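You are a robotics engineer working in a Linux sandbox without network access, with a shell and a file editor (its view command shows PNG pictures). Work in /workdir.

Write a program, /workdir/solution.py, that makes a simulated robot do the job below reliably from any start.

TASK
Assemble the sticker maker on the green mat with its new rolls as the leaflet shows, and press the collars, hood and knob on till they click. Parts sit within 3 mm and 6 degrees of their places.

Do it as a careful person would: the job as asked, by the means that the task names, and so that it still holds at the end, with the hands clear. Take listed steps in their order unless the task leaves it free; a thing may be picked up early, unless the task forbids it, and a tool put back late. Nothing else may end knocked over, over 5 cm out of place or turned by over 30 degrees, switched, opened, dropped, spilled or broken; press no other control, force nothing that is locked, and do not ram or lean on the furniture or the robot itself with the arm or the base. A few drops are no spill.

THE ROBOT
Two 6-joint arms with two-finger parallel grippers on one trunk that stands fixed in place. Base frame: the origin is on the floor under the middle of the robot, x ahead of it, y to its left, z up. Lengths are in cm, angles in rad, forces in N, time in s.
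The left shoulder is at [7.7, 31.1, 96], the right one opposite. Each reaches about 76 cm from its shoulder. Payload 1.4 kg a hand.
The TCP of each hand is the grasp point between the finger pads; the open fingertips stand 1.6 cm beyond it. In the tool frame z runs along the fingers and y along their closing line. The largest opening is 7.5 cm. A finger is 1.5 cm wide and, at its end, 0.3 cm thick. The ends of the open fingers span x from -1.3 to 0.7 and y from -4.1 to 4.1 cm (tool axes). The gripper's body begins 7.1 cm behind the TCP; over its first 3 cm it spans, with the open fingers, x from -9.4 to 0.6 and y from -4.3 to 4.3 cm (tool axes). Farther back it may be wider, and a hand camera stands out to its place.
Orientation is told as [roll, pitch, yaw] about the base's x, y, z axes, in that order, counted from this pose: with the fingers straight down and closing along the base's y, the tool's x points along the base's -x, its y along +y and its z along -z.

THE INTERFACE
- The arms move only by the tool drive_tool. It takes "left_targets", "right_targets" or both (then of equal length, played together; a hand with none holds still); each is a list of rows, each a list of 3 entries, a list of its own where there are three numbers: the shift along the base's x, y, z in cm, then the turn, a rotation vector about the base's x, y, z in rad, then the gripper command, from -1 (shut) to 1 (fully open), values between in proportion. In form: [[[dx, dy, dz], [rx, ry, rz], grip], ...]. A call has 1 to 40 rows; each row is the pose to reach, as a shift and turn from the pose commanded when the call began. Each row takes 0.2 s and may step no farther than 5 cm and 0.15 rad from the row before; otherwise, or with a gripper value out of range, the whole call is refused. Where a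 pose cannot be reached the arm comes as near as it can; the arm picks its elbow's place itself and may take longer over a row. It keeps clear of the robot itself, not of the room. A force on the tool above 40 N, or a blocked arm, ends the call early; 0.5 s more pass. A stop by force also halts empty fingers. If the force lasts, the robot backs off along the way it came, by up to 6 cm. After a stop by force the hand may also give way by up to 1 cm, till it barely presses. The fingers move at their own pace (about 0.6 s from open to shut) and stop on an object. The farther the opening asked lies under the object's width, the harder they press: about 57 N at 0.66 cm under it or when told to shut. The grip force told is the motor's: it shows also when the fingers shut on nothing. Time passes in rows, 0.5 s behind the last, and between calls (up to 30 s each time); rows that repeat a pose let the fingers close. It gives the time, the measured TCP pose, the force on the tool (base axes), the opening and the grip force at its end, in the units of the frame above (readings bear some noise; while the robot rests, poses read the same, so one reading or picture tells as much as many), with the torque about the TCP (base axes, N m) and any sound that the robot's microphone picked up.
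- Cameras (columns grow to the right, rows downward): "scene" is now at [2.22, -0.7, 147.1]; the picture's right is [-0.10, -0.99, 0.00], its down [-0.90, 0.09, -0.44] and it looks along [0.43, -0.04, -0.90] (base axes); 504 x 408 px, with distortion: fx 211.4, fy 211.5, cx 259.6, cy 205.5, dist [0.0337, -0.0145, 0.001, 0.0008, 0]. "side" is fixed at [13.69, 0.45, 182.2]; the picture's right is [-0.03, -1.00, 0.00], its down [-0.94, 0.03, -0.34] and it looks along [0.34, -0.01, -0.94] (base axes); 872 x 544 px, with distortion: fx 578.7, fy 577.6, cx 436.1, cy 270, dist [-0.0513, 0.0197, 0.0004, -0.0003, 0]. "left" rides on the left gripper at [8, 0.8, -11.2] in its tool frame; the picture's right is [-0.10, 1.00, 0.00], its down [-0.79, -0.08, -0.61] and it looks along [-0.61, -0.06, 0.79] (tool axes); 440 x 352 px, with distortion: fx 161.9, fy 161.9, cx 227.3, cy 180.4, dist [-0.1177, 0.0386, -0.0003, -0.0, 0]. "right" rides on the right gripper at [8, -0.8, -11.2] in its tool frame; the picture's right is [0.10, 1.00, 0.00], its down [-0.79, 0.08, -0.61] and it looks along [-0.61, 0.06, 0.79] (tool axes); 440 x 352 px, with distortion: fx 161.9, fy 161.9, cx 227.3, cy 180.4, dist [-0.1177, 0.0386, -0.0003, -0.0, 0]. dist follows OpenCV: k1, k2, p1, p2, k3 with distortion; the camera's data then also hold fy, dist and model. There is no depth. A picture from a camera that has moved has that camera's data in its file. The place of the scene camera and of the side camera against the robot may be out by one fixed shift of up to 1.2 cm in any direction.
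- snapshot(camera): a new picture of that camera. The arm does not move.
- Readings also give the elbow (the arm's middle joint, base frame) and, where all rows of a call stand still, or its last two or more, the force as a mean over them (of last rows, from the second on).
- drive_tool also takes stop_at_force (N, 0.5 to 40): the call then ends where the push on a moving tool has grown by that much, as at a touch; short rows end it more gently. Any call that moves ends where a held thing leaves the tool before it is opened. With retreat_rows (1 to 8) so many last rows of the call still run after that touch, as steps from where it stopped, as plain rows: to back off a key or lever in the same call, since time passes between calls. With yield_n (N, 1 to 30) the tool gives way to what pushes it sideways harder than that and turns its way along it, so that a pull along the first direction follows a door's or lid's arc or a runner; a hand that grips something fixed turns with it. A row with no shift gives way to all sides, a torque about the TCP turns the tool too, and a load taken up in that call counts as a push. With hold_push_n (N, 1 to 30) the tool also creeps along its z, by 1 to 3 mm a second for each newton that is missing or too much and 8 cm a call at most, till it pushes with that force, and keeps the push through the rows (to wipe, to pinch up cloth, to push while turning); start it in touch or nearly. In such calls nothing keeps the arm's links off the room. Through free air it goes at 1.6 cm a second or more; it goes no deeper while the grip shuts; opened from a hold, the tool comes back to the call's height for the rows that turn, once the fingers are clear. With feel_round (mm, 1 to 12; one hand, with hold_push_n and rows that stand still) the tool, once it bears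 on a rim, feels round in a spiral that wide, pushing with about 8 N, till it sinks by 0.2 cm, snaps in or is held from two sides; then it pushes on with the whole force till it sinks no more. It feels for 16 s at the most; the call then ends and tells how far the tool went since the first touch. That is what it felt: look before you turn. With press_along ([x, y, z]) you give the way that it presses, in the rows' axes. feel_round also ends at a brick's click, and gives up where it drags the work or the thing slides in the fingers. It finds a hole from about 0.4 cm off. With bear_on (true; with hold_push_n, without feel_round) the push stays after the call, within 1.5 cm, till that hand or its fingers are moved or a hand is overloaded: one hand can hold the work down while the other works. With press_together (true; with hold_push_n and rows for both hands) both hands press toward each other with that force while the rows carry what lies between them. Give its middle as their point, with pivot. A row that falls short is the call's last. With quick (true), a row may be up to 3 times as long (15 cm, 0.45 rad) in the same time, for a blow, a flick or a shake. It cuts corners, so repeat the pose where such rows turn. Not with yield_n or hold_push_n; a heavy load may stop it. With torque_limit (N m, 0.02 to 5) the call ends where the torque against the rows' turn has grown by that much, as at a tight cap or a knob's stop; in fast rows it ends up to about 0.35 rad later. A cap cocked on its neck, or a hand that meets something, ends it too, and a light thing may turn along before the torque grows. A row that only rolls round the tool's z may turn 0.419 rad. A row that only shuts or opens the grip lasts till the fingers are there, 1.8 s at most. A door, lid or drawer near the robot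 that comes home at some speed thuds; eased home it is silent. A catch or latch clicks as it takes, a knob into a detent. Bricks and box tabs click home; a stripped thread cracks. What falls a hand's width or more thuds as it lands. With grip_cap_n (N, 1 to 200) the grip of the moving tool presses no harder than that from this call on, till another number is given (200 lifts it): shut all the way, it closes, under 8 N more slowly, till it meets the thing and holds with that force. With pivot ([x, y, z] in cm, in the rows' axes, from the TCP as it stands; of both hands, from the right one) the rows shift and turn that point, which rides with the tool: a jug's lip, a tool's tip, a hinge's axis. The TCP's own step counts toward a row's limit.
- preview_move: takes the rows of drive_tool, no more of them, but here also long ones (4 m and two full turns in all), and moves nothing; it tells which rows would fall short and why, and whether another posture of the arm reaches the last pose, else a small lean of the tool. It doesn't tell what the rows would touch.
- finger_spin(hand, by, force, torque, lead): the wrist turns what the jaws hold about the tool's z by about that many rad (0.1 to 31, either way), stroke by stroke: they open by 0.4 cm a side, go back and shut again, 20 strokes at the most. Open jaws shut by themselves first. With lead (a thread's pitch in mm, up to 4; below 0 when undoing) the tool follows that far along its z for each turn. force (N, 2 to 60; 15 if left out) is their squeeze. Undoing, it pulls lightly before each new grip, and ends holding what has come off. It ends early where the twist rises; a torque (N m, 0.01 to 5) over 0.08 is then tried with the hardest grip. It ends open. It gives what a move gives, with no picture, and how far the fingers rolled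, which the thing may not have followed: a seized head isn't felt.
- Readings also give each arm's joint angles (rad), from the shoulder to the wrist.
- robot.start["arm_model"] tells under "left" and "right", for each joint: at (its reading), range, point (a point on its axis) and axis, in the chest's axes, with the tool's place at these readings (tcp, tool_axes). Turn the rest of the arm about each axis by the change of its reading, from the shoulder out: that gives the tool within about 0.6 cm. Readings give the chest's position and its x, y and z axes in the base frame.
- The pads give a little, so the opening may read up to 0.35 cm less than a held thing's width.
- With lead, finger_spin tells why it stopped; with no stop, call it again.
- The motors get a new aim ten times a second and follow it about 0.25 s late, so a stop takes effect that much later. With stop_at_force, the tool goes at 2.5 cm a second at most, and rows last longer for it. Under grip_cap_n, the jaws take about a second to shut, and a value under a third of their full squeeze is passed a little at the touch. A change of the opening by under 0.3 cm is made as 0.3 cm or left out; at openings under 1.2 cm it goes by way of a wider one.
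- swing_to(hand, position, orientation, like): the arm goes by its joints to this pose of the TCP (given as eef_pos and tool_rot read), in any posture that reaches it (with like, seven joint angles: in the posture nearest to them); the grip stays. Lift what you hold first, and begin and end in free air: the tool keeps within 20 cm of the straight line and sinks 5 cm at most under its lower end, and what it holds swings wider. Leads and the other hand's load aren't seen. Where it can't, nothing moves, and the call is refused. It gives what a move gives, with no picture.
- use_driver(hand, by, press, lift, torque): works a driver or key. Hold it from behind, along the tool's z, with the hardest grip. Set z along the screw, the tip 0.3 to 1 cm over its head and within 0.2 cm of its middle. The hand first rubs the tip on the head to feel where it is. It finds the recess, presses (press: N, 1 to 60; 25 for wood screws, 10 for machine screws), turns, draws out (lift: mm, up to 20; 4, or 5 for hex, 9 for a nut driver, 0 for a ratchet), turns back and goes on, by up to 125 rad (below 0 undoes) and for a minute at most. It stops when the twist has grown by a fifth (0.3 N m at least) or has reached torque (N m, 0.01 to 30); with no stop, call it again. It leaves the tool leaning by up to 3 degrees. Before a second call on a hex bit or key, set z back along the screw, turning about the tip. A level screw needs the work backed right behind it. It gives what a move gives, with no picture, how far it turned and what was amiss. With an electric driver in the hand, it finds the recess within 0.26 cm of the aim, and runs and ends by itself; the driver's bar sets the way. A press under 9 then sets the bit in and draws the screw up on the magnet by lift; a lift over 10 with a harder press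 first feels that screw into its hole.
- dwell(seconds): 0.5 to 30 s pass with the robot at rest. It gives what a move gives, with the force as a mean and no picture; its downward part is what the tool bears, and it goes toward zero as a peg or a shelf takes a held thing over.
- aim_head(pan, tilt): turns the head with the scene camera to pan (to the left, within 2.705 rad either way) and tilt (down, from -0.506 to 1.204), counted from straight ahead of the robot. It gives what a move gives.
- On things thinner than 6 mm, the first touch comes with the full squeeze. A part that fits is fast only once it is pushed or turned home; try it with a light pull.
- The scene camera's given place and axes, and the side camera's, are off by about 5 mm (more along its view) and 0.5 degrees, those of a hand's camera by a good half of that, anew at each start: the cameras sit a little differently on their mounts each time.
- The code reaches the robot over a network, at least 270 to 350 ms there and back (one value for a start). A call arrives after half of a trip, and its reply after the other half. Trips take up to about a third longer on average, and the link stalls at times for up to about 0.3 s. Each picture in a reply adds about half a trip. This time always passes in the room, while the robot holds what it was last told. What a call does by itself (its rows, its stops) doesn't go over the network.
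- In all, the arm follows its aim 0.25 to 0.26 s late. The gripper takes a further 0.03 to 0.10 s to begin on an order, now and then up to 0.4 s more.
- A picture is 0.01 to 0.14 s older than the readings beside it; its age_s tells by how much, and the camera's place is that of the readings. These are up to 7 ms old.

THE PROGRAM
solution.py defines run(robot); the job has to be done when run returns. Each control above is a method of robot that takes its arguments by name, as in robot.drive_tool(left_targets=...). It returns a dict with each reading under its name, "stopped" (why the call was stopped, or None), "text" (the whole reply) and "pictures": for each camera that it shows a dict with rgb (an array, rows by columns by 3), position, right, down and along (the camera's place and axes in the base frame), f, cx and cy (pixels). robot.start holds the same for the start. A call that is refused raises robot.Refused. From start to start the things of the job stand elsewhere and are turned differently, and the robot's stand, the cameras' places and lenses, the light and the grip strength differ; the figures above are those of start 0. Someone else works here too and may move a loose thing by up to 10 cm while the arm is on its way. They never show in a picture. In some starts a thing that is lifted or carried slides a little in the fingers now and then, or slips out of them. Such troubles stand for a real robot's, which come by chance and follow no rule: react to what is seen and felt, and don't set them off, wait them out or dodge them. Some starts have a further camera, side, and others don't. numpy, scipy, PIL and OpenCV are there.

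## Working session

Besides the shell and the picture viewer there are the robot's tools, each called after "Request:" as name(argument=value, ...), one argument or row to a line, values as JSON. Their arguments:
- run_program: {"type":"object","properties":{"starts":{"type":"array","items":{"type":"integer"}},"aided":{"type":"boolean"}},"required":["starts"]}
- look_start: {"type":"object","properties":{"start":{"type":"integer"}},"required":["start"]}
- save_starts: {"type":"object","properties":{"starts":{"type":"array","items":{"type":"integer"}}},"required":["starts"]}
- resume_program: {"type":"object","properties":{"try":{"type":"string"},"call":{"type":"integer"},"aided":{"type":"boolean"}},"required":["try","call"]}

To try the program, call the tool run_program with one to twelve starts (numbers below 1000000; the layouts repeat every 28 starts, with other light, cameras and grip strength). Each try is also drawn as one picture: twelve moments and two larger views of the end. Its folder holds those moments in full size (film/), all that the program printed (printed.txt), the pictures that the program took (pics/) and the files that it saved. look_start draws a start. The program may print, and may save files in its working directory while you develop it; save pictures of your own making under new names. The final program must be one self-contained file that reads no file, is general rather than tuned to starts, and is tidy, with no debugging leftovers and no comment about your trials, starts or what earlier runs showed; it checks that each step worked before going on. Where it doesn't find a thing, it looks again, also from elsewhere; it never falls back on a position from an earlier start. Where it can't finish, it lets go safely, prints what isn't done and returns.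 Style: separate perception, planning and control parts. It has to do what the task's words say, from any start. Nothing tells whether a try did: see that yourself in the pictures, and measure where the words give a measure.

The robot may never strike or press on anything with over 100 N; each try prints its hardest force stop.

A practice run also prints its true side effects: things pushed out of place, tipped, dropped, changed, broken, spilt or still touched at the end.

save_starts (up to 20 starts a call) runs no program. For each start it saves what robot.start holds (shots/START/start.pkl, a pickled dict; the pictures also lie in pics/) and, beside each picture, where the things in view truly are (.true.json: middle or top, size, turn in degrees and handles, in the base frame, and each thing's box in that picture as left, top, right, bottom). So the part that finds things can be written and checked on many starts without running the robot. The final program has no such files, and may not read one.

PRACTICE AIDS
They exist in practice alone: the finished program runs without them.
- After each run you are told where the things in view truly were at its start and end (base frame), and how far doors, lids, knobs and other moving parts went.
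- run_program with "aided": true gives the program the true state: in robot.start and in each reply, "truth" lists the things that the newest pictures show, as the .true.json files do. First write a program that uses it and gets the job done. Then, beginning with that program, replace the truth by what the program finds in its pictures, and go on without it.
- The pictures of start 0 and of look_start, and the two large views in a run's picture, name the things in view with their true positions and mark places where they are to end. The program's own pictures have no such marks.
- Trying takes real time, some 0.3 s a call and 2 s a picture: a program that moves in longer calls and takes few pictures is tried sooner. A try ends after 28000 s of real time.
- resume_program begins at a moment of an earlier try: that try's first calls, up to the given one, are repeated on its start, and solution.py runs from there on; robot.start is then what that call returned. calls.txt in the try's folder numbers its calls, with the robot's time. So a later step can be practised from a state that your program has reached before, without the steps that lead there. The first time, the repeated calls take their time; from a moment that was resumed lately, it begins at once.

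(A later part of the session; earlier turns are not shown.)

```bash
cd /workdir; cat src/40_finding.py
```

```text
# =============================================================================================
# Perception: finding the parts
# =============================================================================================

# Colours as hue range (degrees) and least saturation, once the mat has given the white balance.
HUES = {'mat': (180, 230, .2), 'wood': (280, 330, .2), 'pink': (0, 30, .3), 'purple': (38, 70, .35),
        'blue': (110, 165, .17), 'green': (215, 245, .5), 'yellow': (265, 290, .6), 'orange': (291, 315, .6)}
LABELS = {name: k + 1 for k, name in enumerate([*HUES, 'white', 'grey'])}
GREY_AGAINST_MAT = np.array([.33, .17])
PAINT = {'base': [('pink', SHAPES['base'][:1])],
         'hood': [('pink', [HOOD_BAR]), ('grey', [HOOD_SHELL])],
         'adhesive roll': [('orange', SHAPES['adhesive roll'])],
         'backing roll': [('blue', SHAPES['backing roll'])],
         'spool': [('green', SHAPES['spool'])],
         'knob': [('purple', SHAPES['knob'])],
         'guide': [('yellow', [SHAPES['guide'][0]._replace(low=HOLDER.high)])],
         'collar': [('white', SHAPES['collar'])],
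         'roller': [('grey', SHAPES['roller'])]}
# Heights over the ground at which a part's colour is looked for, and the blob's radius there.
SLICES = {'base': ([1.], 7.), 'hood': ([6.3], 1.2), 'adhesive roll': ([2.], 2.5),
          'backing roll': ([2.], 2.5), 'spool': ([2.1], 1.6), 'knob': ([1.], 1.6),
          'guide': ([2.6, .2], 1.), 'collar': ([.6], 1.2), 'roller': ([1.], 1.1)}
ROUND = ('roller', 'spool', 'adhesive roll', 'backing roll', 'collar', 'knob')
SAME_BOTH_WAYS_UP = ('roller', 'adhesive roll', 'backing roll', 'collar', 'guide')
LARGE = ('base', 'hood')
SEARCH_AREA = ((-20., 24.), (-50., 50.))


def middle_of(kind):
    return UP * max(solid.high for solid in SHAPES[kind]) / 2


def colour_labels(view, mat_colour):
    light = np.log(cv2.GaussianBlur(view.rgb, (0, 0), .6) + np.float32(10)) - np.log(mat_colour + 10)
    red, blue = np.moveaxis(light[..., [0, 2]] - light[..., 1:2] - GREY_AGAINST_MAT, -1, 0)
    hue, saturation = np.degrees(np.arctan2(blue, red)) % 360, np.hypot(red, blue)
    labels = np.zeros(hue.shape, np.uint8)
    labels[(saturation < .17) & (light.mean(2) > .45)] = LABELS['white']
    labels[(saturation < .17) & (light.mean(2) < .35)] = LABELS['grey']
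    for name, (low, high, least) in HUES.items():
        labels[(hue > low) & (hue < high) & (saturation > least)] = LABELS[name]
    return labels


def silhouette(view, things):
    """Mask of the pixels that the things, given as (shape, pose), may cover."""
    mask = np.zeros(view.blocked.shape, np.uint8)
    for shape, frame in things:
        for solid in shape:
            points = apply(frame, volume_points([solid], 2., -.25))
            local = apply(inverse(view.frame), points)
            points = points[local[:, 2] > .45 * length(local)]
            if len(points) > 2:
                cv2.fillConvexPoly(mask, cv2.convexHull(np.round(view.project(points)).astype(np.int32)), 1)
    return mask > 0


def colour_votes(sights, colour, points):
    """How much the points are seen in the colour, and how much they are seen at all.

    A sight is a view with a mask of the pixels that tell nothing. With no colour given, any but
    the ground's will do.
    """
    hits, seen = np.zeros((2,) + points.shape[:-1])
    for view, unknown in sights:
        offset, uv = points - view.eye, view.project(points)
        far = length(offset)
        shown = view.shows(uv, 1) & (offset @ view.frame[:3, 2] > .45 * far) & (offset[..., 2] < -.2 * far)
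        columns, rows = np.moveaxis(np.where(shown[..., None], uv + .5, 0).astype(int), -1, 0)
        weight = (shown & ~unknown[rows, columns]) * np.minimum((25 / far) ** 2, 1)
        label = view.labels[rows, columns]
        bare = (label == LABELS['mat']) | (label == LABELS['wood'])
        hit = label == LABELS[colour] if colour else ~bare
        seen += weight * np.where(hit | bare, 1, .3)
        hits += weight * hit
    return hits, seen


def colour_match(paint, frames, sights):
    """The share of a part that is seen in the colours of its paint, for a stack of poses."""
    shares = []
    for colour, solids in paint:
        size = max(2 * max(solid[2:-2]) for solid in solids)
        local = volume_points(solids, max(.8, size / 11), .15)
        hits, seen = colour_votes(sights, colour, apply(frames, local))
        shares.append(hits.sum(1) / (seen.sum(1) + .05 * len(local)))
    return np.mean(shares, 0)


def ground_height(points, things):
    """Height of the table, the mat or a large flat part under each point."""
    height = np.where((abs(points[..., :2]) <= MAT_HALF).all(-1), 0, -MAT_THICKNESS)
    for shape, frame in things:
        slab = shape[0]
        if isinstance(slab, Box) and slab.half_y > 5:
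            local = (points[..., :2] - frame[:2, 3]) @ frame[:2, :2]
            height = np.where((abs(local) <= slab[2:4]).all(-1), frame[2, 3] + slab.high, height)
    return height


def rested(kind, turns, spots, things):
    """Poses in which the part, turned so and with its middle over the spots, touches the ground."""
    local = volume_points(SHAPES[kind][:3], 3. if kind in LARGE else .6) - middle_of(kind)
    points = apply(pose(turns, np.c_[spots, np.zeros(len(spots))]), local)
    height = (ground_height(points, things) - points[..., 2]).max(1)
    return pose(turns, np.c_[spots, height] - turns @ middle_of(kind))


def resting_turns(kind, spot):
    """The ways in which a part may rest at a spot: upright, lying, or leaning on the mat's edge."""
    half_turn = about(2, np.radians(np.arange(0, 180, 15)))
    if kind in LARGE:
        return [np.r_[half_turn, about(2, np.pi) @ half_turn]]
    lying = half_turn @ about(0, np.pi / 2)
    if kind not in SAME_BOTH_WAYS_UP or kind == 'guide':
        lying = np.r_[lying, about(2, np.pi) @ lying]
    if kind == 'guide':
        return [half_turn, lying]
    families = [np.eye(3)[None], lying]
    for axis in (0, 1):
        if abs(abs(spot[axis]) - MAT_HALF[axis]) < 3.5:
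            hinge = np.cross(UP, np.eye(3)[axis] * np.sign(spot[axis]))
            families += [rotation(np.outer(np.radians(leans), hinge)) for leans in ((12, 18, 24), (31, 38, 46))]
    return families


def likely_spots(kind, sights, things, count):
    """Places where the views agree on a blob of the part's colour and size."""
    cell, (heights, radius) = .4, SLICES[kind]
    grid = np.stack(np.meshgrid(*(np.arange(*span, cell) for span in SEARCH_AREA), [0.], indexing='ij'), -1)[:, :, 0]
    ground, score = ground_height(grid, things), 0
    for height in heights:
        hits, seen = colour_votes(sights, PAINT[kind][0][0], grid + UP * (ground + height)[..., None])
        share = hits / (seen + .1)
        inner, outer = (cv2.GaussianBlur(share, (0, 0), k * radius / cell) for k in (.5, 1.5))
        score = np.maximum(score, inner - outer)
    reach = 2 * int(1.2 * radius / cell) + 1
    peaks = (score == cv2.dilate(score, np.ones((reach, reach), np.uint8))) & (score > max(.06, .35 * score.max()))
    return grid[peaks][np.argsort(-score[peaks])[:count], :2]


def closest_sights(sights, point, count=6):
    def nearness(sight):
        view, unknown = sight
        uv = view.project(point)
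        shown = view.shows(uv) and not unknown[int(uv[1]), int(uv[0])]
        return (.1 + shown) * max(unit(point - view.eye) @ view.frame[:3, 2] - .45, 0) ** .3 / length(point - view.eye)
    return sorted(sights, key=nearness, reverse=True)[:count]


def colour_pose(kind, paint, turns, spot, sights, things):
    """The pose near a spot, turned in about one of these ways, that fills the part's colour best."""
    spots = np.tile(spot, (len(turns), 1))
    moves = np.mgrid[-1:2, -1:2, -1:2].reshape(3, -1).T[np.argsort(np.arange(27) != 13)]
    for step, keep in [(2., 8), (1.3, 6)] * (kind in LARGE) + [(.8, 4), (.7, 3), (.5, 2), (.3, 2), (.2, 1), (.1, 1)]:
        tried_turns = (about(2, moves[:, 2] * min(step, .8) * .15) @ turns[:, None]).reshape(-1, 3, 3)
        tried_spots = (spots[:, None] + moves[:, :2] * step).reshape(-1, 2)
        frames = rested(kind, tried_turns, tried_spots, things)
        match = colour_match(paint, frames, sights).reshape(len(turns), -1)
        kept = np.argsort(-match.max(1))[:keep]
        best = kept * len(moves) + match.argmax(1)[kept]
        turns, spots = tried_turns[best], tried_spots[best]
    return frames[best[0]], match.max()


def is_upright(frame):
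    return tilt_of(frame) < .05


def refined(shape, frame, views, things, reaches=(3, 2, 1.5, 1.5), free=False):
    """Fits a resting part to the edges. Unless it leans or is set free, it stays flat on its ground."""
    opaque = [thing for thing in things if thing[0] is not SHAPES['hood']]
    flat = abs(np.sin(2 * tilt_of(frame))) < .06 and not free
    doubt = np.array([1, 1, .002, .0005, .0005, .3] if flat else [.5, .5, .2, .15, .15, .3])
    return fit_edges(shape, frame, views, doubt, opaque, reaches, .4 if shape[0][2] > 5 else .25)


def sights_for(kind, views, things):
    """The views, each with the pixels that other things cover. The base's plate hides nothing."""
    if kind != 'hood':
        things = [(SPINDLES + SPINDLE_STUBS if shape is SHAPES['base'] else shape, frame) for shape, frame in things]
    return [(view, silhouette(view, things)) for view in views]


def find_part(kind, shape, views, things, furniture):
    """The likeliest pose of a part of this kind beside the known things, and a score up to 1."""
    sights, wide = sights_for(kind, views, things), (5, 4, 3, 2, 1.5, 1.5)
    paint = PAINT[kind] + [(None, shape)] * 3 * (kind == 'base' and len(shape) > len(SHAPES[kind]))
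    best_score, best_frame = 0., None
    for spot in likely_spots(kind, sights, things, 4):
        near = closest_sights(sights, np.r_[spot, 1.])
        close_views = [view for view, _ in near]

        def score_of(fit):
            return fit.support * (1 + 2 * colour_match(paint, fit.frame[None], near)[0]) / 3 * min(fit.count / 15, 1)

        guesses = [colour_pose(kind, paint, turns, spot, near, things) for turns in resting_turns(kind, spot)]
        frames = [frame for frame, match in guesses if match > .3]
        if kind in LARGE:
            frames += [frame @ flat_pose(0, 0, yaw=np.pi) for frame in frames]
        fits = [refined(shape, frame, close_views, things, wide) for frame in frames]
        if not fits:
            continue
        fit = max(fits, key=lambda fit: score_of(fit) + .04 * is_upright(fit.frame))
        freed = refined(shape, fit.frame, close_views, things, wide, free=True)
        if score_of(freed) > score_of(fit) + .1:
            fit = freed
        middle = apply(fit.frame, middle_of(kind))
        if score_of(fit) > best_score and middle[0] > SEARCH_AREA[0][0] and distance(middle, furniture) > .6:
            best_score, best_frame = score_of(fit), fit.frame
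    return best_frame, best_score


def find_leaflet(views):
    """The leaflet as a slab that leans back from its white foot behind the mat, or None."""
    xs, ys = np.arange(MAT_HALF[0] + 2, 34, .5), np.arange(-60, 60, .5)
    grid = np.stack(np.meshgrid(xs, ys, [-MAT_THICKNESS], indexing='ij'), -1)[:, :, 0]
    hits, seen = colour_votes([(view, view.blocked) for view in views], 'white', grid)
    paper = cv2.morphologyEx((hits > .4 * seen + .02).astype(np.uint8), cv2.MORPH_OPEN, np.ones((3, 9), np.uint8))
    if paper.sum() < 100:
        return None
    front = np.argmax(paper.any(1))
    span = ys[paper[front:front + 8].any(0)]
    sheet = Box(1., 0, 1., max(np.ptp(span) / 2, 21.), -1., 30.)
    return [sheet], pose(about(1, .38), (xs[front] - .5, (span[0] + span[-1]) / 2, -MAT_THICKNESS))


def slide_in_hand(kind, held, view, mount, others):
    """The shift, in the tool's frame, by which a held part is seen to have slid down between the pads."""
    from_world = mount @ inverse(view.frame)
    view = copy(view)
    view.frame = mount
    others = [(shape, from_world @ frame) for shape, frame in others if shape is not SHAPES['hood']]
    shifts = np.outer(np.arange(0, 1.6, .1), unit(from_world[:3, 2] * [-1, 0, -1]))
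    support = np.array([fit_edges(SHAPES[kind], shifted(held, shift), [view], [.03, .02, .03, .003, .01, .003], others,
                                  (1.5, 1.5), .5 if kind in LARGE else .2).support for shift in shifts])
    return shifts[np.argmax(support)] * (support.max() > max(support[0] + .17, .42))


# ---- What is known of the table ----

KIT = ['base', 'hood', 'guide', 'adhesive roll', 'backing roll', 'spool', 'knob', 'collar', 'collar',
       'roller', 'roller']
GROUND = [([Box(0, 0, 200., 200., -20., -MAT_THICKNESS), Box(0, 0, *MAT_HALF, -20., 0)], np.eye(4))]
ANYWHERE = [([Box(2., 0, 22., 50., -1., 8.3)], np.eye(4))]  # the room in which a lost part may be


class Part:
    """A part of the kit. It lies at frame, or sits on the base at seat, or is held or lost."""

    def __init__(self, kind):
        self.kind, self.shape = kind, SHAPES[kind]
        self.frame = self.seat = self.last_seen = None
        self.held = False
        self.valid_from, self.inspected, self.searches = 0, None, 0

    @property
    def lost(self):
        return self.frame is None and self.seat is None and not self.held


class Scene:
    """The parts, the furniture and the views that they are known from."""

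    def __init__(self):
        self.parts = [Part(kind) for kind in KIT]
        self.base = self.parts[0]
        self.furniture, self.views, self.holder = [], [], None

    def frame_of(self, part):
        if part.seat is None or self.base.frame is None:
            return part.frame
        return self.base.frame @ part.seat

    def fitted(self, step):
        return any(part.seat is step.seat for part in self.parts)

    def things(self, *without):
        frames = [(part, self.frame_of(part)) for part in self.parts if part not in without]
        return [(part.shape, frame) for part, frame in frames if frame is not None]

    def beside(self, part):
        """The things other than a part and what sits on it."""
        return self.things(part, *[p for p in self.parts if part is self.base and p.seat is not None])

    def obstacles(self, *without):
        return self.things(*without) + self.furniture + GROUND

    def hazards(self):
        """What a travelling hand has to keep clear of."""
        return self.obstacles() + ANYWHERE * any(part.lost for part in self.parts)

    def outline(self, part):
        """A part's shape; the guide's with its holder, the base's with the parts that sit on it."""
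        solids = list(part.shape)
        if part.kind == 'guide' and part.frame is not None and self.holder is not None:
            solids += [HOLDER] * bool(length(twist_between(self.holder, part.frame)) < .7)
        for fitted in self.parts:
            if part is self.base and fitted.seat is not None:
                x, y, z = fitted.seat[:3, 3]
                shape = [s._replace(low=s.high) if s is HOOD_SHELL else s for s in fitted.shape]
                solids += [s._replace(x=s.x + x, y=s.y + y, low=s.low + z, high=s.high + z) for s in shape]
        return solids

    def faint(self, part):
        """Whether most edges of a part are those of the clear hood, or are seen through it."""
        return part.kind == 'hood' or part is self.base and any(p.kind == 'hood' and p.seat is not None for p in self.parts)

    def lose(self, part, point=None):
        """Forgets where a part is, and that the views so far could tell."""
        part.last_seen = apply(self.frame_of(part), middle_of(part.kind)) if point is None else point
        self.set_down(part, None)

    def set_down(self, part, frame):
        part.frame, part.seat, part.held, part.valid_from = frame, None, False, len(self.views)

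    def add(self, view):
        """Takes in a view, and loses the parts that it should show and does not."""
        missing = [part for part in self.parts if part.frame is not None and self.denies(view, part)]
        for part in missing:
            print('The %s is no longer where it was.' % part.kind)
            self.lose(part)
        self.views.append(view)

    def denies(self, view, part):
        colour, solids = PAINT[part.kind][0]
        points = apply(part.frame, volume_points(solids, 2. if part.kind == 'base' else .8, .3))
        if length(points.mean(0) - view.eye) > 36 or view.shows(view.project(points)).mean() < .5:
            return False
        sights = sights_for(part.kind, [view], self.things(part))
        (hits, seen), (mat, _), (wood, _) = (colour_votes(sights, name, points) for name in (colour, 'mat', 'wood'))
        against = seen - hits if part.kind == 'hood' else mat + wood
        return (seen > 0).mean() > .5 and against.sum() > (.3 if part.kind == 'base' else .75) * seen.sum()

    def find(self, part):
        """Looks for a part in the views that are still valid for it."""
        views = self.views[part.valid_from:][-16:]
        if not views:
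            return False
        frame, score = find_part(part.kind, self.outline(part), views, self.beside(part), self.furniture)
        if score < (.27 if self.faint(part) else .42):
            return False
        part.frame = frame
        if part.kind == 'guide' and self.holder is None and is_upright(frame):
            self.holder = frame
            self.furniture.append(([HOLDER], frame))
        return True
```

```bash
cd /workdir; cat src/50_planning.py
```

```text
# =============================================================================================
# Planning: how to hold a part, and by which stations it gets to its seat
# =============================================================================================

# The seat is in the base's frame. At entry above it the part meets its pin, and above clear it
# is free of its neighbours too.
Step = namedtuple('Step', 'kind seat entry clear clicks')
STEPS = ([Step('roller', flat_pose(p.x, p.y, PLATE_TOP), 3.35, 3.8, False) for p in ROLLER_PINS]
         + [Step('guide', flat_pose(SLOT.x, SLOT.y, PLATE_TOP), 1.08, 1.08, False),
            Step('spool', flat_pose(SPOOL_PIN.x, SPOOL_PIN.y, PLATE_TOP), 2.55, 2.65, False)]
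         + [Step(kind, flat_pose(s.x, s.y, PLATE_TOP), 3.85, 3.85, False)
            for kind, s in zip(('adhesive roll', 'backing roll'), SPINDLES)]
         + [Step('collar', flat_pose(s.x, s.y, s.high), .85, .85, True) for s in SPINDLES]
         + [Step('hood', flat_pose(0, 0, PLATE_TOP), .7, 1.3, True),
            Step('knob', flat_pose(SPOOL_PIN.x, SPOOL_PIN.y, PLATE_TOP + SPOOL_STUB.low), 1., 1., True)])

CLICKING = {step.kind for step in STEPS if step.clicks}

# A place to grip. The point lies by depth beyond the TCP, the fingertips stay above the floor,
# and the yaws (degrees) turn the closing line away from the part's y axis.
Handle = namedtuple('Handle', 'point yaws width depth floor cost')
ROLL_HANDLES = [Handle((0, 0, 2.6), [0], 5., .5, .3, 0)]
HANDLES = {
    'roller': [Handle((0, 0, 2.7), [0], 2., .6, .3, 0), Handle((0, 0, 3.1), [0], 2., 1.1, .3, .4),
               Handle((0, 0, 2.3), [0], 2., 1.1, .3, .6)],
    'guide': [Handle((0, 0, 2.9), [90, 270], 3.4, .6, .3, 0), Handle((0, 0, 3.1), [0, 180], .38, .9, .3, 1.5)],
    'spool': [Handle((0, 0, 4.55), [0], 4.2, .6, .3, 0), Handle((0, 0, 2.6), [0], 2.38, .9, .6, 1.)],
    'adhesive roll': ROLL_HANDLES,
    'backing roll': ROLL_HANDLES,
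    'collar': [Handle((0, 0, .7), [0], 2.36, 1.15, .27, 0)],
    'hood': [Handle((0, 0, 6.3), [90, 270], 3.86, .9, 5.6, 0), Handle((0, 0, 6.3), [0, 180], 1.26, .9, 5.6, .3)],
    'knob': [Handle((0, 0, 1.1), [0], 3.32, .9, .35, 0), Handle((0, 0, 1.4), [0], 3.32, 1.15, .35, .6)],
    'base': [Handle((1.2, 0, 2.3), [0, 180], 2.68, 1., 1.4, 0),
             *[Handle((p.x, p.y, 2.6), range(0, 360, 30), .58, .9, 1.4, 1.) for p in ROLLER_PINS],
             *[Handle((s.x, s.y, 3.2), range(0, 360, 30), 1.2, .5, 1.4, 2.5) for s in SPINDLES]],
}
FINGER_GAP = .65
LEG_COST = 4.
MOST_LEAN = np.radians(64)

Hold = namedtuple('Hold', 'frame width cost')
Leg = namedtuple('Leg', 'arm hold take put last cost')


@lru_cache(None)
def gripper_balls(opening, side):
    """The gripper as rows of x, y, z and radius, in the tool's frame."""
    balls = []
    for z in (1.5, 1.1, .7, .3, -.2, -.8, -1.4, -2.2, -3.1, -4., -4.9, -6.3):
        low, high, thick = (np.interp(-z, -FINGER_SECTIONS[:, 0], column) for column in FINGER_SECTIONS[:, 1:].T)
        radius = min(thick / 2, .45)
        layers = np.linspace(radius, thick - radius, int(np.ceil(thick / .9)))
        xs = np.linspace(low + radius, high - radius, int((high - low) / max(.35, 2.2 * radius)) + 2)
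        balls += [(x, sign * (opening / 2 + y), z, radius) for x in xs for y in layers for sign in (-1, 1)]
    balls += [(x, y, -7.6, 1.3) for x in np.linspace(-8.5, 0, 5) for y in np.linspace(-3.4, 3.4, 4)]
    balls += [(-4.4, 0, z, 3.5) for z in (-11, -14, -17)]
    balls += [(x, .1 * x * side, -11.6, 1.2) for x in (1, 3, 5)] + [(8.3, .8 * side, -11.5, 2.)]
    return np.array(balls)


def part_balls(kind, frame):
    """A part as balls, in the frame that its pose is given in."""
    step = 1.5 if kind in LARGE else 1.
    points = apply(frame, volume_points(SHAPES[kind], step))
    return np.c_[points, np.zeros(len(points))]


def clearance(tools, balls, obstacles):
    """The least gap, up to 3 cm, between the balls and the obstacles for each pose of the tool."""
    return (distance(apply(tools, balls[:, :3]), obstacles, 3. + balls[:, 3]) - balls[:, 3]).min(-1)


@lru_cache(None)
def holds_for(kind):
    """The poses of the tool in the part's frame in which nothing but the pads touch it."""
    pitches = np.r_[-35:66:5, -135:-40:10, 75:160:10] if kind not in LARGE else np.r_[-10:56:8]
    holds = []
    for handle, pitch in product(HANDLES[kind], np.radians(pitches)):
        tips = handle.floor + (1.6 - handle.depth) * np.cos(pitch) + .6 * abs(np.sin(pitch))
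        point = np.r_[handle.point[:2], max(handle.point[2], tips)]
        for turn in tool_turn(np.radians(handle.yaws), pitch):
            frame = pose(turn, point - handle.depth * turn[:, 2])
            openings = handle.width + np.array([.4, .9, 2 * FINGER_GAP])
            if all(clearance(frame, gripper_balls(o, 0), [(SHAPES[kind], np.eye(4))]) > .12 for o in openings):
                holds.append(Hold(frame, handle.width, handle.cost + 12 * max(pitch - .67, 0) * (kind in LARGE)))
    return holds


def lookalikes(kind, frame):
    """The poses of a part that cannot be told from this one."""
    turns = about(2, np.radians(np.arange(0, 360, 10))) if kind in ROUND else np.eye(3)[None]
    if kind == 'guide':
        turns = about(2, [0, np.pi])
    if kind in SAME_BOTH_WAYS_UP and tilt_of(frame) > 1:
        turns = np.r_[turns, turns @ about(1, np.pi)]
    return frame @ pose(turns, middle_of(kind) - turns @ middle_of(kind))


def posture_costs(arm, tools, pressing):
    """How awkward each tool pose is for the arm; infinite where it cannot be had.

    A stretched arm is unsteady, and a wrist that stands far beside the fingers cannot press hard.
    """
    lean, slant = np.arccos(np.clip(-tools[..., 2, 2], -1, 1)), abs(tools[..., 2, 1])
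    costs = np.full(lean.shape, np.inf)
    sane = (lean < MOST_LEAN) & (slant < .37)
    q = arm.model.joints(tools[sane])
    margin = np.minimum(arm.model.margin(tools[sane]), arm.model.margin(shifted(tools[sane], 5 * UP)) + .03)
    strain = 2.5 * np.exp(-np.maximum(margin, 0) / .07) + 20 * np.maximum(.8 - q[:, 2], 0) ** 2
    if pressing:
        strain += .8 * np.maximum(wrist_lever(q, arm.side) - 6, 0)
    costs[sane] = np.where(margin > .025, 1.5 * lean[sane] ** 2 + 12 * slant[sane] ** 2 + .1 * q[:, 5] ** 2 + strain, np.inf)
    for tool in arm.shunned:
        unlike = 3 - (tools[..., :3, :3] * tool[:3, :3]).sum((-1, -2))
        costs += 2 * np.exp(-unlike / .15) * (length(tools[..., :2, 3] - tool[:2, 3]) < 4)
    return costs


def crowding_costs(tools, frames, kind, width, side, obstacles):
    """How near the hand comes to things as it goes straight down to a part at frames and shuts."""
    lifts = shifted(tools[:, None], np.outer([0, .8, 2., 3.5, 5.], UP))
    wide = gripper_balls(width + 2 * FINGER_GAP, side)
    gaps = np.minimum(clearance(lifts, wide, obstacles), clearance(lifts, gripper_balls(width, side), obstacles))
    own = clearance(inverse(frames)[:, None] @ lifts, wide, [(SHAPES[kind], np.eye(4))]).min(1)
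    costs = 4 * np.exp(-np.maximum(gaps[:, 1:].min(1), 0) / .3)
    return np.where((gaps.min(1) > .08) & (own > .15), costs, np.inf)


class Station:
    """A place where a part is taken or put, in any of several poses, and what each hold costs there.

    The costs leave out crowding until they are checked.
    """

    def __init__(self, kind, frames, arms, holds, obstacles, extra=0., weight=1., pressing=False):
        self.kind, self.frames, self.arms, self.holds, self.obstacles = kind, frames, arms, holds, obstacles
        tools = frames @ np.array([hold.frame for hold in holds])[:, None]
        self.each = np.array([weight * posture_costs(arm, tools, pressing) + extra for arm in arms])
        self.costs = self.each.min(-1)
        self.checked = np.zeros(self.costs.shape, bool)

    def check(self, choice):
        """Makes the cost of one arm and hold exact; tells whether it already was."""
        if self.checked[choice]:
            return True
        costs, hold = self.each[choice], self.holds[choice[1]]
        tried = np.flatnonzero(np.isfinite(costs))
        costs[tried] += crowding_costs(self.frames[tried] @ hold.frame, self.frames[tried], self.kind,
                                       hold.width, self.arms[choice[0]].side, self.obstacles)
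        self.costs[choice], self.checked[choice] = costs.min(), True
        return False

    def best_frame(self, choice):
        return self.frames[np.argmin(self.each[choice])]


def cheapest_route(takes, puts, allowed):
    """The first leg of the cheapest way from takes[0] to puts[0]; the other stations are relays."""
    arms, holds = takes[0].arms, takes[0].holds
    hold_costs = np.array([hold.cost for hold in holds]) + LEG_COST
    take, put = (np.array([station.costs for station in stations]) for stations in (takes, puts))
    legs = (take[:, None] + put + hold_costs).min((2, 3)) + np.where(allowed, 0, np.inf)
    while True:
        to_go, route = [legs[:, 0]], [0]
        for _ in range(2):
            to_go.append((legs + np.r_[0, to_go[-1][1:]]).min(1))
        if not np.isfinite(to_go[-1][0]):
            return None
        for rest in (to_go[1], to_go[0], np.full(len(puts), np.inf)):
            route.append(int(np.argmin(legs[route[-1]] + np.r_[0, rest[1:]])))
            if route[-1] == 0:
                break
        choices = [np.unravel_index(np.argmin(take[i] + put[j] + hold_costs), take.shape[1:])
                   for i, j in zip(route[:-1], route[1:])]
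        exact = True
        for i, j, choice in zip(route[:-1], route[1:], choices):
            if not (takes[i].check(choice) and puts[j].check(choice)):
                exact, take[i], put[j] = False, takes[i].costs, puts[j].costs
                legs[i] = (take[i] + put + hold_costs).min((1, 2)) + np.where(allowed[i], 0, np.inf)
                legs[:, j] = (take + put[j] + hold_costs).min((1, 2)) + np.where(allowed[:, j], 0, np.inf)
                break
        if exact:
            first = choices[0]
            return Leg(arms[first[0]], holds[first[1]], takes[0].best_frame(first),
                       puts[route[1]].best_frame(first), route[1] == 0, to_go[-1][0])


def free_poses(kind, turns, things, count, apart, near):
    """Roomy poses on the mat for a part, some way apart, with what each costs."""
    spots = np.mgrid[-12:13:2, -28:29:2].reshape(2, -1).T.astype(float)
    frames = rested(kind, np.repeat(turns, len(spots), 0), np.tile(spots, (len(turns), 1)), [])
    points = apply(frames, volume_points(SHAPES[kind][:1 if kind in LARGE else 3], 2.5))
    room = distance(points, things, 6.).min(1)
    rim = (MAT_HALF - abs(points[..., :2])).min((1, 2))
    middles = apply(frames, middle_of(kind))[:, :2]
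    costs = np.where((room > 1.2) & (rim > (0 if kind in LARGE else 2)),
                     1.5 * np.exp(-room / 2) + .015 * length(middles - near[:2]), np.inf)
    chosen = []
    for k in np.argsort(costs)[:np.isfinite(costs).sum()]:
        rivals = [j for j in chosen if j // len(spots) == k // len(spots)]
        if len(rivals) < count and all(length(middles[k] - middles[j]) >= apart for j in rivals):
            chosen.append(k)
    return frames[chosen], costs[chosen]


def leaning_poses(kind, frames):
    """An upright round part may be let go leaning a little, as it then rights itself."""
    if kind not in ROUND or not is_upright(frames[0]):
        return frames, np.zeros(len(frames))
    rim = np.array([-SHAPES[kind][0].radius, 0, 0])
    leans = [np.eye(4)] + [pose(about(1, angle), rim * -np.sign(angle) + about(1, angle) @ rim * np.sign(angle))
                           for angle in (.1, .2)]
    return np.concatenate([frames @ lean for lean in leans]), np.repeat([0, 1.5, 3.], len(frames))


def relay_poses(scene, part, near, standing):
    """Where a part may be set down on the way: upright, and also lying if it does not stand yet."""
    things = scene.things(part) + scene.furniture
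    if part.kind not in ROUND:
        return free_poses(part.kind, about(2, np.radians(np.arange(0, 360, 30))), things, 3, 8., near)
    frames, costs = free_poses(part.kind, np.eye(3)[None], things, 24, 5.5, near)
    if not standing:
        turns = about(2, np.radians(np.arange(0, 360, 45))) @ about(0, np.pi / 2)
        lying, lying_costs = free_poses(part.kind, turns, things, 5, 9., near)
        frames, costs = np.r_[frames, lying], np.r_[costs, lying_costs]
    return frames, costs


def plan_leg(scene, part, goals, arms, goal_costs=0.):
    """The next carry that brings a part toward one of the goal poses, or None."""
    kind, holds, obstacles = part.kind, holds_for(part.kind), scene.obstacles(part)
    takes = [Station(kind, lookalikes(kind, part.frame), arms, holds, obstacles)]
    puts = [Station(kind, goals, arms, holds, obstacles, goal_costs, 1.3, kind in CLICKING)]
    sure = is_upright(part.frame) or kind not in ROUND
    direct = cheapest_route(takes, puts, np.array([[sure]]))
    if direct and direct.cost < 2 * LEG_COST + 1 or kind == 'base':
        return direct
    near = (part.frame[:3, 3] + goals[0, :3, 3]) / 2
    upright = [sure]
    for frame, cost in zip(*relay_poses(scene, part, near, tilt_of(part.frame) < 1)):
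        frames = lookalikes(kind, frame)
        takes.append(Station(kind, frames, arms, holds, obstacles))
        frames, extra = leaning_poses(kind, frames)
        puts.append(Station(kind, frames, arms, holds, obstacles, extra + cost))
        upright.append(is_upright(frame))
    allowed = np.ones((len(takes), len(puts)), bool)
    allowed[:, 0] = upright
    return cheapest_route(takes, puts, allowed)


def plan_held(scene, part, goals, arm, hold, goal_costs=0.):
    """The best of the goal poses for a part that is already in the hand, or None."""
    station = Station(part.kind, goals, [arm], [hold], scene.obstacles(part), goal_costs)
    station.check((0, 0))
    return station.best_frame((0, 0)) if np.isfinite(station.costs[0, 0]) else None


def base_goals(scene, arms):
    """Poses, with costs, to which the base is worth moving as it overhangs the mat or lies far off."""
    pins = np.array([step.seat[:3, 3] for step in STEPS])
    shoulders = np.array([apply(arm.model.from_base, shoulder(arm.side)) for arm in arms])

    def strain(frames):
        points = apply(frames, pins)[..., :2]
        reach = length(points[..., None, :] - shoulders[:, :2]).min(-1).max(-1)
        overhang = (abs(points) - MAT_HALF + 1.5).max((-1, -2))
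        return .4 * np.maximum(reach - 57, 0) + 8 * (overhang > 0)

    here = scene.base.frame
    turns = about(2, yaw_of(here) + np.radians([0, -15, 15]))
    frames, costs = free_poses('base', turns, scene.things(scene.base) + scene.furniture, 99, 0., here[:3, 3])
    costs = strain(frames) + costs + .05 * length(frames[:, :2, 3] - here[:2, 3]) + abs(wrapped(yaw_of(frames) - yaw_of(here)))
    worthwhile = [k for k in np.argsort(costs)[:20] if costs[k] < strain(here) - .5]
    return frames[worthwhile], costs[worthwhile]


# ---- Free moves and viewpoints ----

def raised(tool, balls, obstacles, least):
    """The pose straight above, by least or more, at which the hand is well clear of everything."""
    tools = shifted(tool, np.outer(least + np.arange(0, 12, .5), UP))
    return tools[np.argmax(np.r_[clearance(tools[:-1], balls, obstacles) > 1.3, True])]


def lifted(arm, tool, level):
    """The pose raised to a level, and moved along the arm's reach as far as its joints need."""
    inward = unit((apply(arm.model.from_base, shoulder(arm.side)) - tool[:3, 3]) * [1, 1, 0])
    rise = max(level - tool[2, 3], 0)
    ways = np.array(sorted(range(-6, 16), key=abs)) * min(rise / 6, 1)
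    tools = shifted(tool, rise * UP + np.outer(ways, inward))
    return tools[np.argmax(np.minimum(arm.model.margin(tools), .12))]


def safe_route(arm, goal, balls, obstacles, lowest):
    """Poses by which the hand goes up, over everything at the least height that will do, and down."""
    best, start = None, arm.pose
    spare = np.maximum(1.8 - clearance(np.array([start, goal]), balls, obstacles), 0)
    for level in lowest + np.arange(0, 20, 1.5):
        route = np.array([start, lifted(arm, start, level), lifted(arm, goal, level), goal])
        q = within_limits(arm.model.joints(route))
        room = min(clearance(arm.model.rough_pose(np.linspace(*q[k:k + 2], count)), balls, obstacles).min() + more
                   for k, count, more in ((0, 5, spare[0] + .2), (1, 30, 0), (2, 5, spare[1] + .2)))
        if best is None or room > best[0]:
            best = room, route[1:]
        if room > 1.8:
            break
    return best[1]


def viewpoint(arm, target, yaw, far, balls, obstacles):
    """A pose from which the hand's camera sees the target past the fingertips and the trunk, or None."""
    sight = unit(np.array([-.3, 0, 1.]))
    for pitch in np.radians(sorted(range(-24, 50, 4), key=abs)):
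        turn = tool_turn(yaw, pitch)
        tools = pose(turn, target - (arm.mount[:3, 3] + np.outer(far + np.arange(20), sight)) @ turn.T)
        tools = tools[(tools[:, 2, 3] > (13 if far > 20 else 9)) & (clearance(tools, balls, obstacles) > 2.5)]
        if len(tools) and arm.model.margin(tools[0]) > .1 and not covered(
                target[None], apply(tools[0], arm.mount[:3, 3]), [([TRUNK], arm.model.from_base)], -2.5)[0]:
            return tools[0]
    return None
```

```bash
cd /workdir; cat src/60_arm.py
```

```text
# =============================================================================================
# Control: one arm
# =============================================================================================

ROW_SHIFT, ROW_TURN, MOST_ROWS = 4.5, .135, 38
CORRECTION = .7  # the arm tends to overshoot in small moves
JOINT_STIFFNESS = 100 * np.array([80., 80., 80., 10., 10., 10.])  # N cm per rad
MOST_LEAD = .18  # a joint that lags farther behind its aim counts as blocked


class Mishap(Exception):
    """Something did not go as planned."""


class Stopped(Mishap):
    """A move was ended early by a force or a blocked arm."""


class Impasse(Exception):
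    """There is no way to go on with the job."""


class ArmModel:
    """Learns from the grid how the hand's true pose differs from the pose that is read.

    The state holds joint offsets, sag under gravity, offsets of the tool and of the robot's
    base, and a remainder that fades as the arm moves on.
    """

    LOCAL = np.array([.08] * 3 + [.003] * 3)
    SPREAD = np.r_[[.03] * 6, [3e-4] * 4, [.2] * 3, [.004] * 3, [1.3] * 3, [.01, .01, .015], LOCAL]

    def __init__(self, side, mat):
        self.side, self.from_base = side, inverse(mat)
        self.state, self.covariance = np.zeros(len(self.SPREAD)), np.diag(self.SPREAD ** 2)
        self.last = None

    def nearness(self, read):
        if self.last is None:
            return 0.
        moved = twist_between(self.last, read)
        return np.exp(-(length(moved[:3]) / 15) ** 2 - (length(moved[3:]) / .6) ** 2)

    def features(self, read):
        jac = jacobian(joints_for(read, self.side), self.side)
        jac = np.kron(np.eye(2), self.from_base[:3, :3]) @ jac
        nominal = self.from_base @ read
        world = np.eye(6)
        world[:3, 3:] = np.cross(np.eye(3), nominal[:3, 3]).T
        return np.c_[jac, jac[:, 1:5] * jac[2, 1:5], np.kron(np.eye(2), nominal[:3, :3]), world,
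                     np.eye(6) * self.nearness(read)]

    def true_pose(self, read):
        return twisted(self.from_base @ read, self.features(read) @ self.state)

    def read_pose(self, true):
        read = inverse(self.from_base) @ true
        for _ in range(3):
            read = inverse(self.from_base) @ twisted(self.from_base @ read, twist_between(self.true_pose(read), true))
        return read

    def joints(self, true):
        """Roughly the joint readings for a true pose or a stack of them."""
        offset = pose(rotation(self.state[19:22]), self.state[16:19])
        return joints_for(inverse(offset @ self.from_base) @ true, self.side) - self.state[:6]

    def margin(self, true):
        """The joints' room at a true pose or a stack, both as they are read and as the links stand."""
        q = self.joints(true)
        links = pose(self.from_base[:3, :3].T @ true[..., :3, :3], forward(q, self.side)[..., :3, 3])
        return np.minimum(joint_margin(q), joint_margin(joints_for(links, self.side)))

    def rough_pose(self, q):
        offset = pose(rotation(self.state[19:22]), self.state[16:19])
        return offset @ self.from_base @ forward(q + self.state[:6], self.side)

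    def doubt(self, read):
        rows = self.features(read)[:2]
        return np.sqrt(np.diag(rows @ self.covariance @ rows.T).max() + .2 ** 2)

    def learn(self, read, true, spread):
        fade = np.r_[np.ones(len(self.state) - 6), np.full(6, self.nearness(read))]
        self.state *= fade
        self.covariance *= np.outer(fade, fade)
        self.covariance[-6:, -6:] += np.diag(self.LOCAL ** 2 * (1.3 - fade[-1] ** 2))
        self.last = read
        rows = self.features(read)
        surprise = twist_between(self.from_base @ read, true) - rows @ self.state
        expected = np.diag(rows @ self.covariance @ rows.T) + spread ** 2
        self.covariance[-6:, -6:] += np.diag(np.maximum(surprise ** 2 - 9 * expected, 0))
        gain = self.covariance @ rows.T @ np.linalg.inv(rows @ self.covariance @ rows.T + np.diag(spread ** 2))
        self.state += gain @ surprise
        self.covariance -= gain @ rows @ self.covariance


class Arm:
    """Moves one hand to poses given in the mat's frame and takes its pictures."""

    def __init__(self, robot, name):
        self.robot, self.name, self.side = robot, name, SIDES[name]
        self.grip, self.clicks, self.mat_colour = 1., 0, None
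        self.shunned = []  # poses at which something has gone amiss
        self.take(robot.start)
        view = View(robot.start['pictures'][name])
        self.told_mount = inverse(self.read) @ view.told
        self.mount = fit_mount(self.told_mount, [view], self.width)[0]
        self.model = ArmModel(self.side, np.eye(4))

    def take(self, reply):
        turn = Rotation.from_euler('xyz', reply[self.name + '_tool_rot']).as_matrix()
        self.read = pose(turn @ FINGERS_DOWN, reply[self.name + '_eef_pos'])
        self.width = reply[self.name + '_grip_width']
        self.clicks += sum(line.startswith('heard') and ('snap' in line or 'click' in line)
                           for line in reply.get('text', '').splitlines())

    @property
    def pose(self):
        return self.model.true_pose(self.read)

    def drive(self, twists):
        """Plays shifts and turns, given along the base's axes from the commanded pose."""
        rows = [[list(map(float, t[:3])), list(map(float, t[3:])), self.grip] for t in twists]
        try:
            reply = self.robot.drive_tool(**{self.name + '_targets': rows})
        except self.robot.Refused as refusal:
            raise Mishap('a move was refused (%s)' % refusal)
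        self.take(reply)
        if reply['stopped']:
            raise Stopped('the %s hand was stopped (%s)' % (self.name, reply['stopped']))

    def follow(self, reads):
        """Goes through read poses that lie close to one another; tells whether it got to their end."""
        start = self.read
        while len(reads):
            twists = []
            for read in reads[:MOST_ROWS]:
                twists.append(twist_between(start, read))
                if length(twists[-1][3:]) > 2.6:
                    break
            self.drive(twists)
            start, reads = reads[len(twists) - 1], reads[len(twists):]
            if length(start[:3, 3] - self.read[:3, 3]) > 3:
                return False
        return True

    def way_to(self, goal):
        return twist_between(self.read, self.model.read_pose(goal))

    def shift(self, twist, step, rests=2):
        """A straight move, with rows at its end in which the arm comes to rest."""
        count = int(max(length(twist[:3]) / step, length(twist[3:]) / ROW_TURN)) + 1
        self.follow([twisted(self.read, twist * min((k + 1) / count, 1)) for k in range(count + rests)])

    def move(self, goal, step=2.):
        self.shift(self.way_to(goal), step)

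    def steer(self, goal, down):
        """Goes down by so much, and makes up for most of what the hand lies beside the goal."""
        twist = CORRECTION * self.way_to(goal)
        twist[2] = -down
        self.shift(twist, .3)

    def settle(self, goal, within, tries):
        """Corrects the pose, as the soft joints come to rest beside their aim. Tells what is left."""
        for left in range(tries, -1, -1):
            twist = twist_between(self.pose, goal)
            off = max(length(twist[:2]), .5 * abs(twist[2]), 7 * length(twist[3:]))
            if off < within or not left:
                return off
            self.shift(self.way_to(goal) * (1 if off > .3 else CORRECTION), .8)

    def swing(self, goals):
        """A move by the joints through several poses, easing in and out lest the arm ring."""
        joints = [joints_for(self.read, self.side)]
        joints += [within_limits(joints_for(self.model.read_pose(goal), self.side)) for goal in goals]
        rows, shares = [self.read], np.linspace(0, 1, 101)
        for start, goal in zip(joints[:-1], joints[1:]):
            fine = forward(start + np.outer(shares, goal - start), self.side)
            steps = np.maximum(length(np.diff(fine[:, :3, 3], axis=0)) / ROW_SHIFT,
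                               length(rotvec(fine[1:, :3, :3] @ inverse(fine[:-1])[:, :3, :3])) / ROW_TURN)
            way = np.r_[0, np.cumsum(steps)]
            if way[-1] > .02:
                time = np.linspace(0, 1, int(way[-1] * 1.5) + 4)[1:]
                gone = np.interp(way[-1] * time ** 2 * (3 - 2 * time), way, shares)
                rows += list(forward(start + np.outer(gone, goal - start), self.side))
        return self.follow(rows[1:] + rows[-1:] * 2)

    def lead_for(self, force, point):
        """How far the command must lead the hand to push down at a point, as the joints give.

        Where the wrist would give too far, the push slants a little along the hand.
        """
        q, to_base = joints_for(self.read, self.side), self.model.from_base[:3, :3].T
        jac = jacobian(q, self.side).T
        give = (jac[:, :3] + np.cross(jac[:, 3:], to_base @ (point - self.pose[:3, 3]))) / JOINT_STIFFNESS[:, None]
        lead = -force * give[:, 2]
        sideways = np.linalg.lstsq(give[3:5, :2], (np.clip(lead, -MOST_LEAD, MOST_LEAD) - lead)[3:5], rcond=None)[0]
        lead += give[:, :2] @ unit(sideways) * min(length(sideways), .3 * force)
        return twist_between(self.read, forward(q + lead * min(MOST_LEAD / abs(lead).max(), 1), self.side))

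    def aim_opening(self, opening):
        """The fingers go to this opening with the next move."""
        self.grip = float(np.clip(2 * opening / FULL_OPENING - 1, -1, 1))

    def set_opening(self, opening):
        self.aim_opening(opening)
        self.drive([np.zeros(6)])

    def snapshot(self, doubt, things):
        """A picture with the camera's expected pose, and the pose that the grid gives, or None."""
        view = View(self.robot.snapshot(camera=self.name)['pictures'][self.name])
        self.read = view.told @ inverse(self.told_mount)
        view.block_hand(self.mount, self.width)
        view.block_trunk()
        view.frame = self.pose @ self.mount
        view.taken = silhouette(view, things)
        view.tinted = view.taken & ~silhouette(view, [([s for s in shape if s is not HOOD_SHELL], at) for shape, at in things])
        fit, lead = register_on_grid(view, doubt) or (None, 0)
        sure = lead > 4 and length(twist_between(view.frame, fit.frame)[3:]) < .03 + .1 * doubt
        return view, fit if sure else None

    def look(self, things):
        """A picture, placed by the grid if it can be. One that surprises is taken again after a rest."""
        doubt = self.model.doubt(self.read)
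        view, fit = self.snapshot(doubt, things)
        if not fit or length((fit.frame @ inverse(self.mount) - self.pose)[:3, 3]) > 2.2 * doubt:
            self.take(self.robot.dwell(seconds=1.))
            view, fit = self.snapshot(max(doubt, .4), things)
        if fit:
            spread = np.repeat([.02 + length(fit.spread[:3]), .001 + length(fit.spread[3:])], 3)
            self.model.learn(self.read, fit.frame @ inverse(self.mount), spread)
            view.frame, view.on_grid = fit.frame, True
        green = mat_and_wood(cv2.medianBlur(view.rgb, 3))[0] & ~view.blocked
        if green.sum() > 1500 or self.mat_colour is None:
            self.mat_colour = np.median(view.rgb[green], 0) if green.any() else np.array([90., 125, 100])
        view.labels = colour_labels(view, self.mat_colour)
        return view
```

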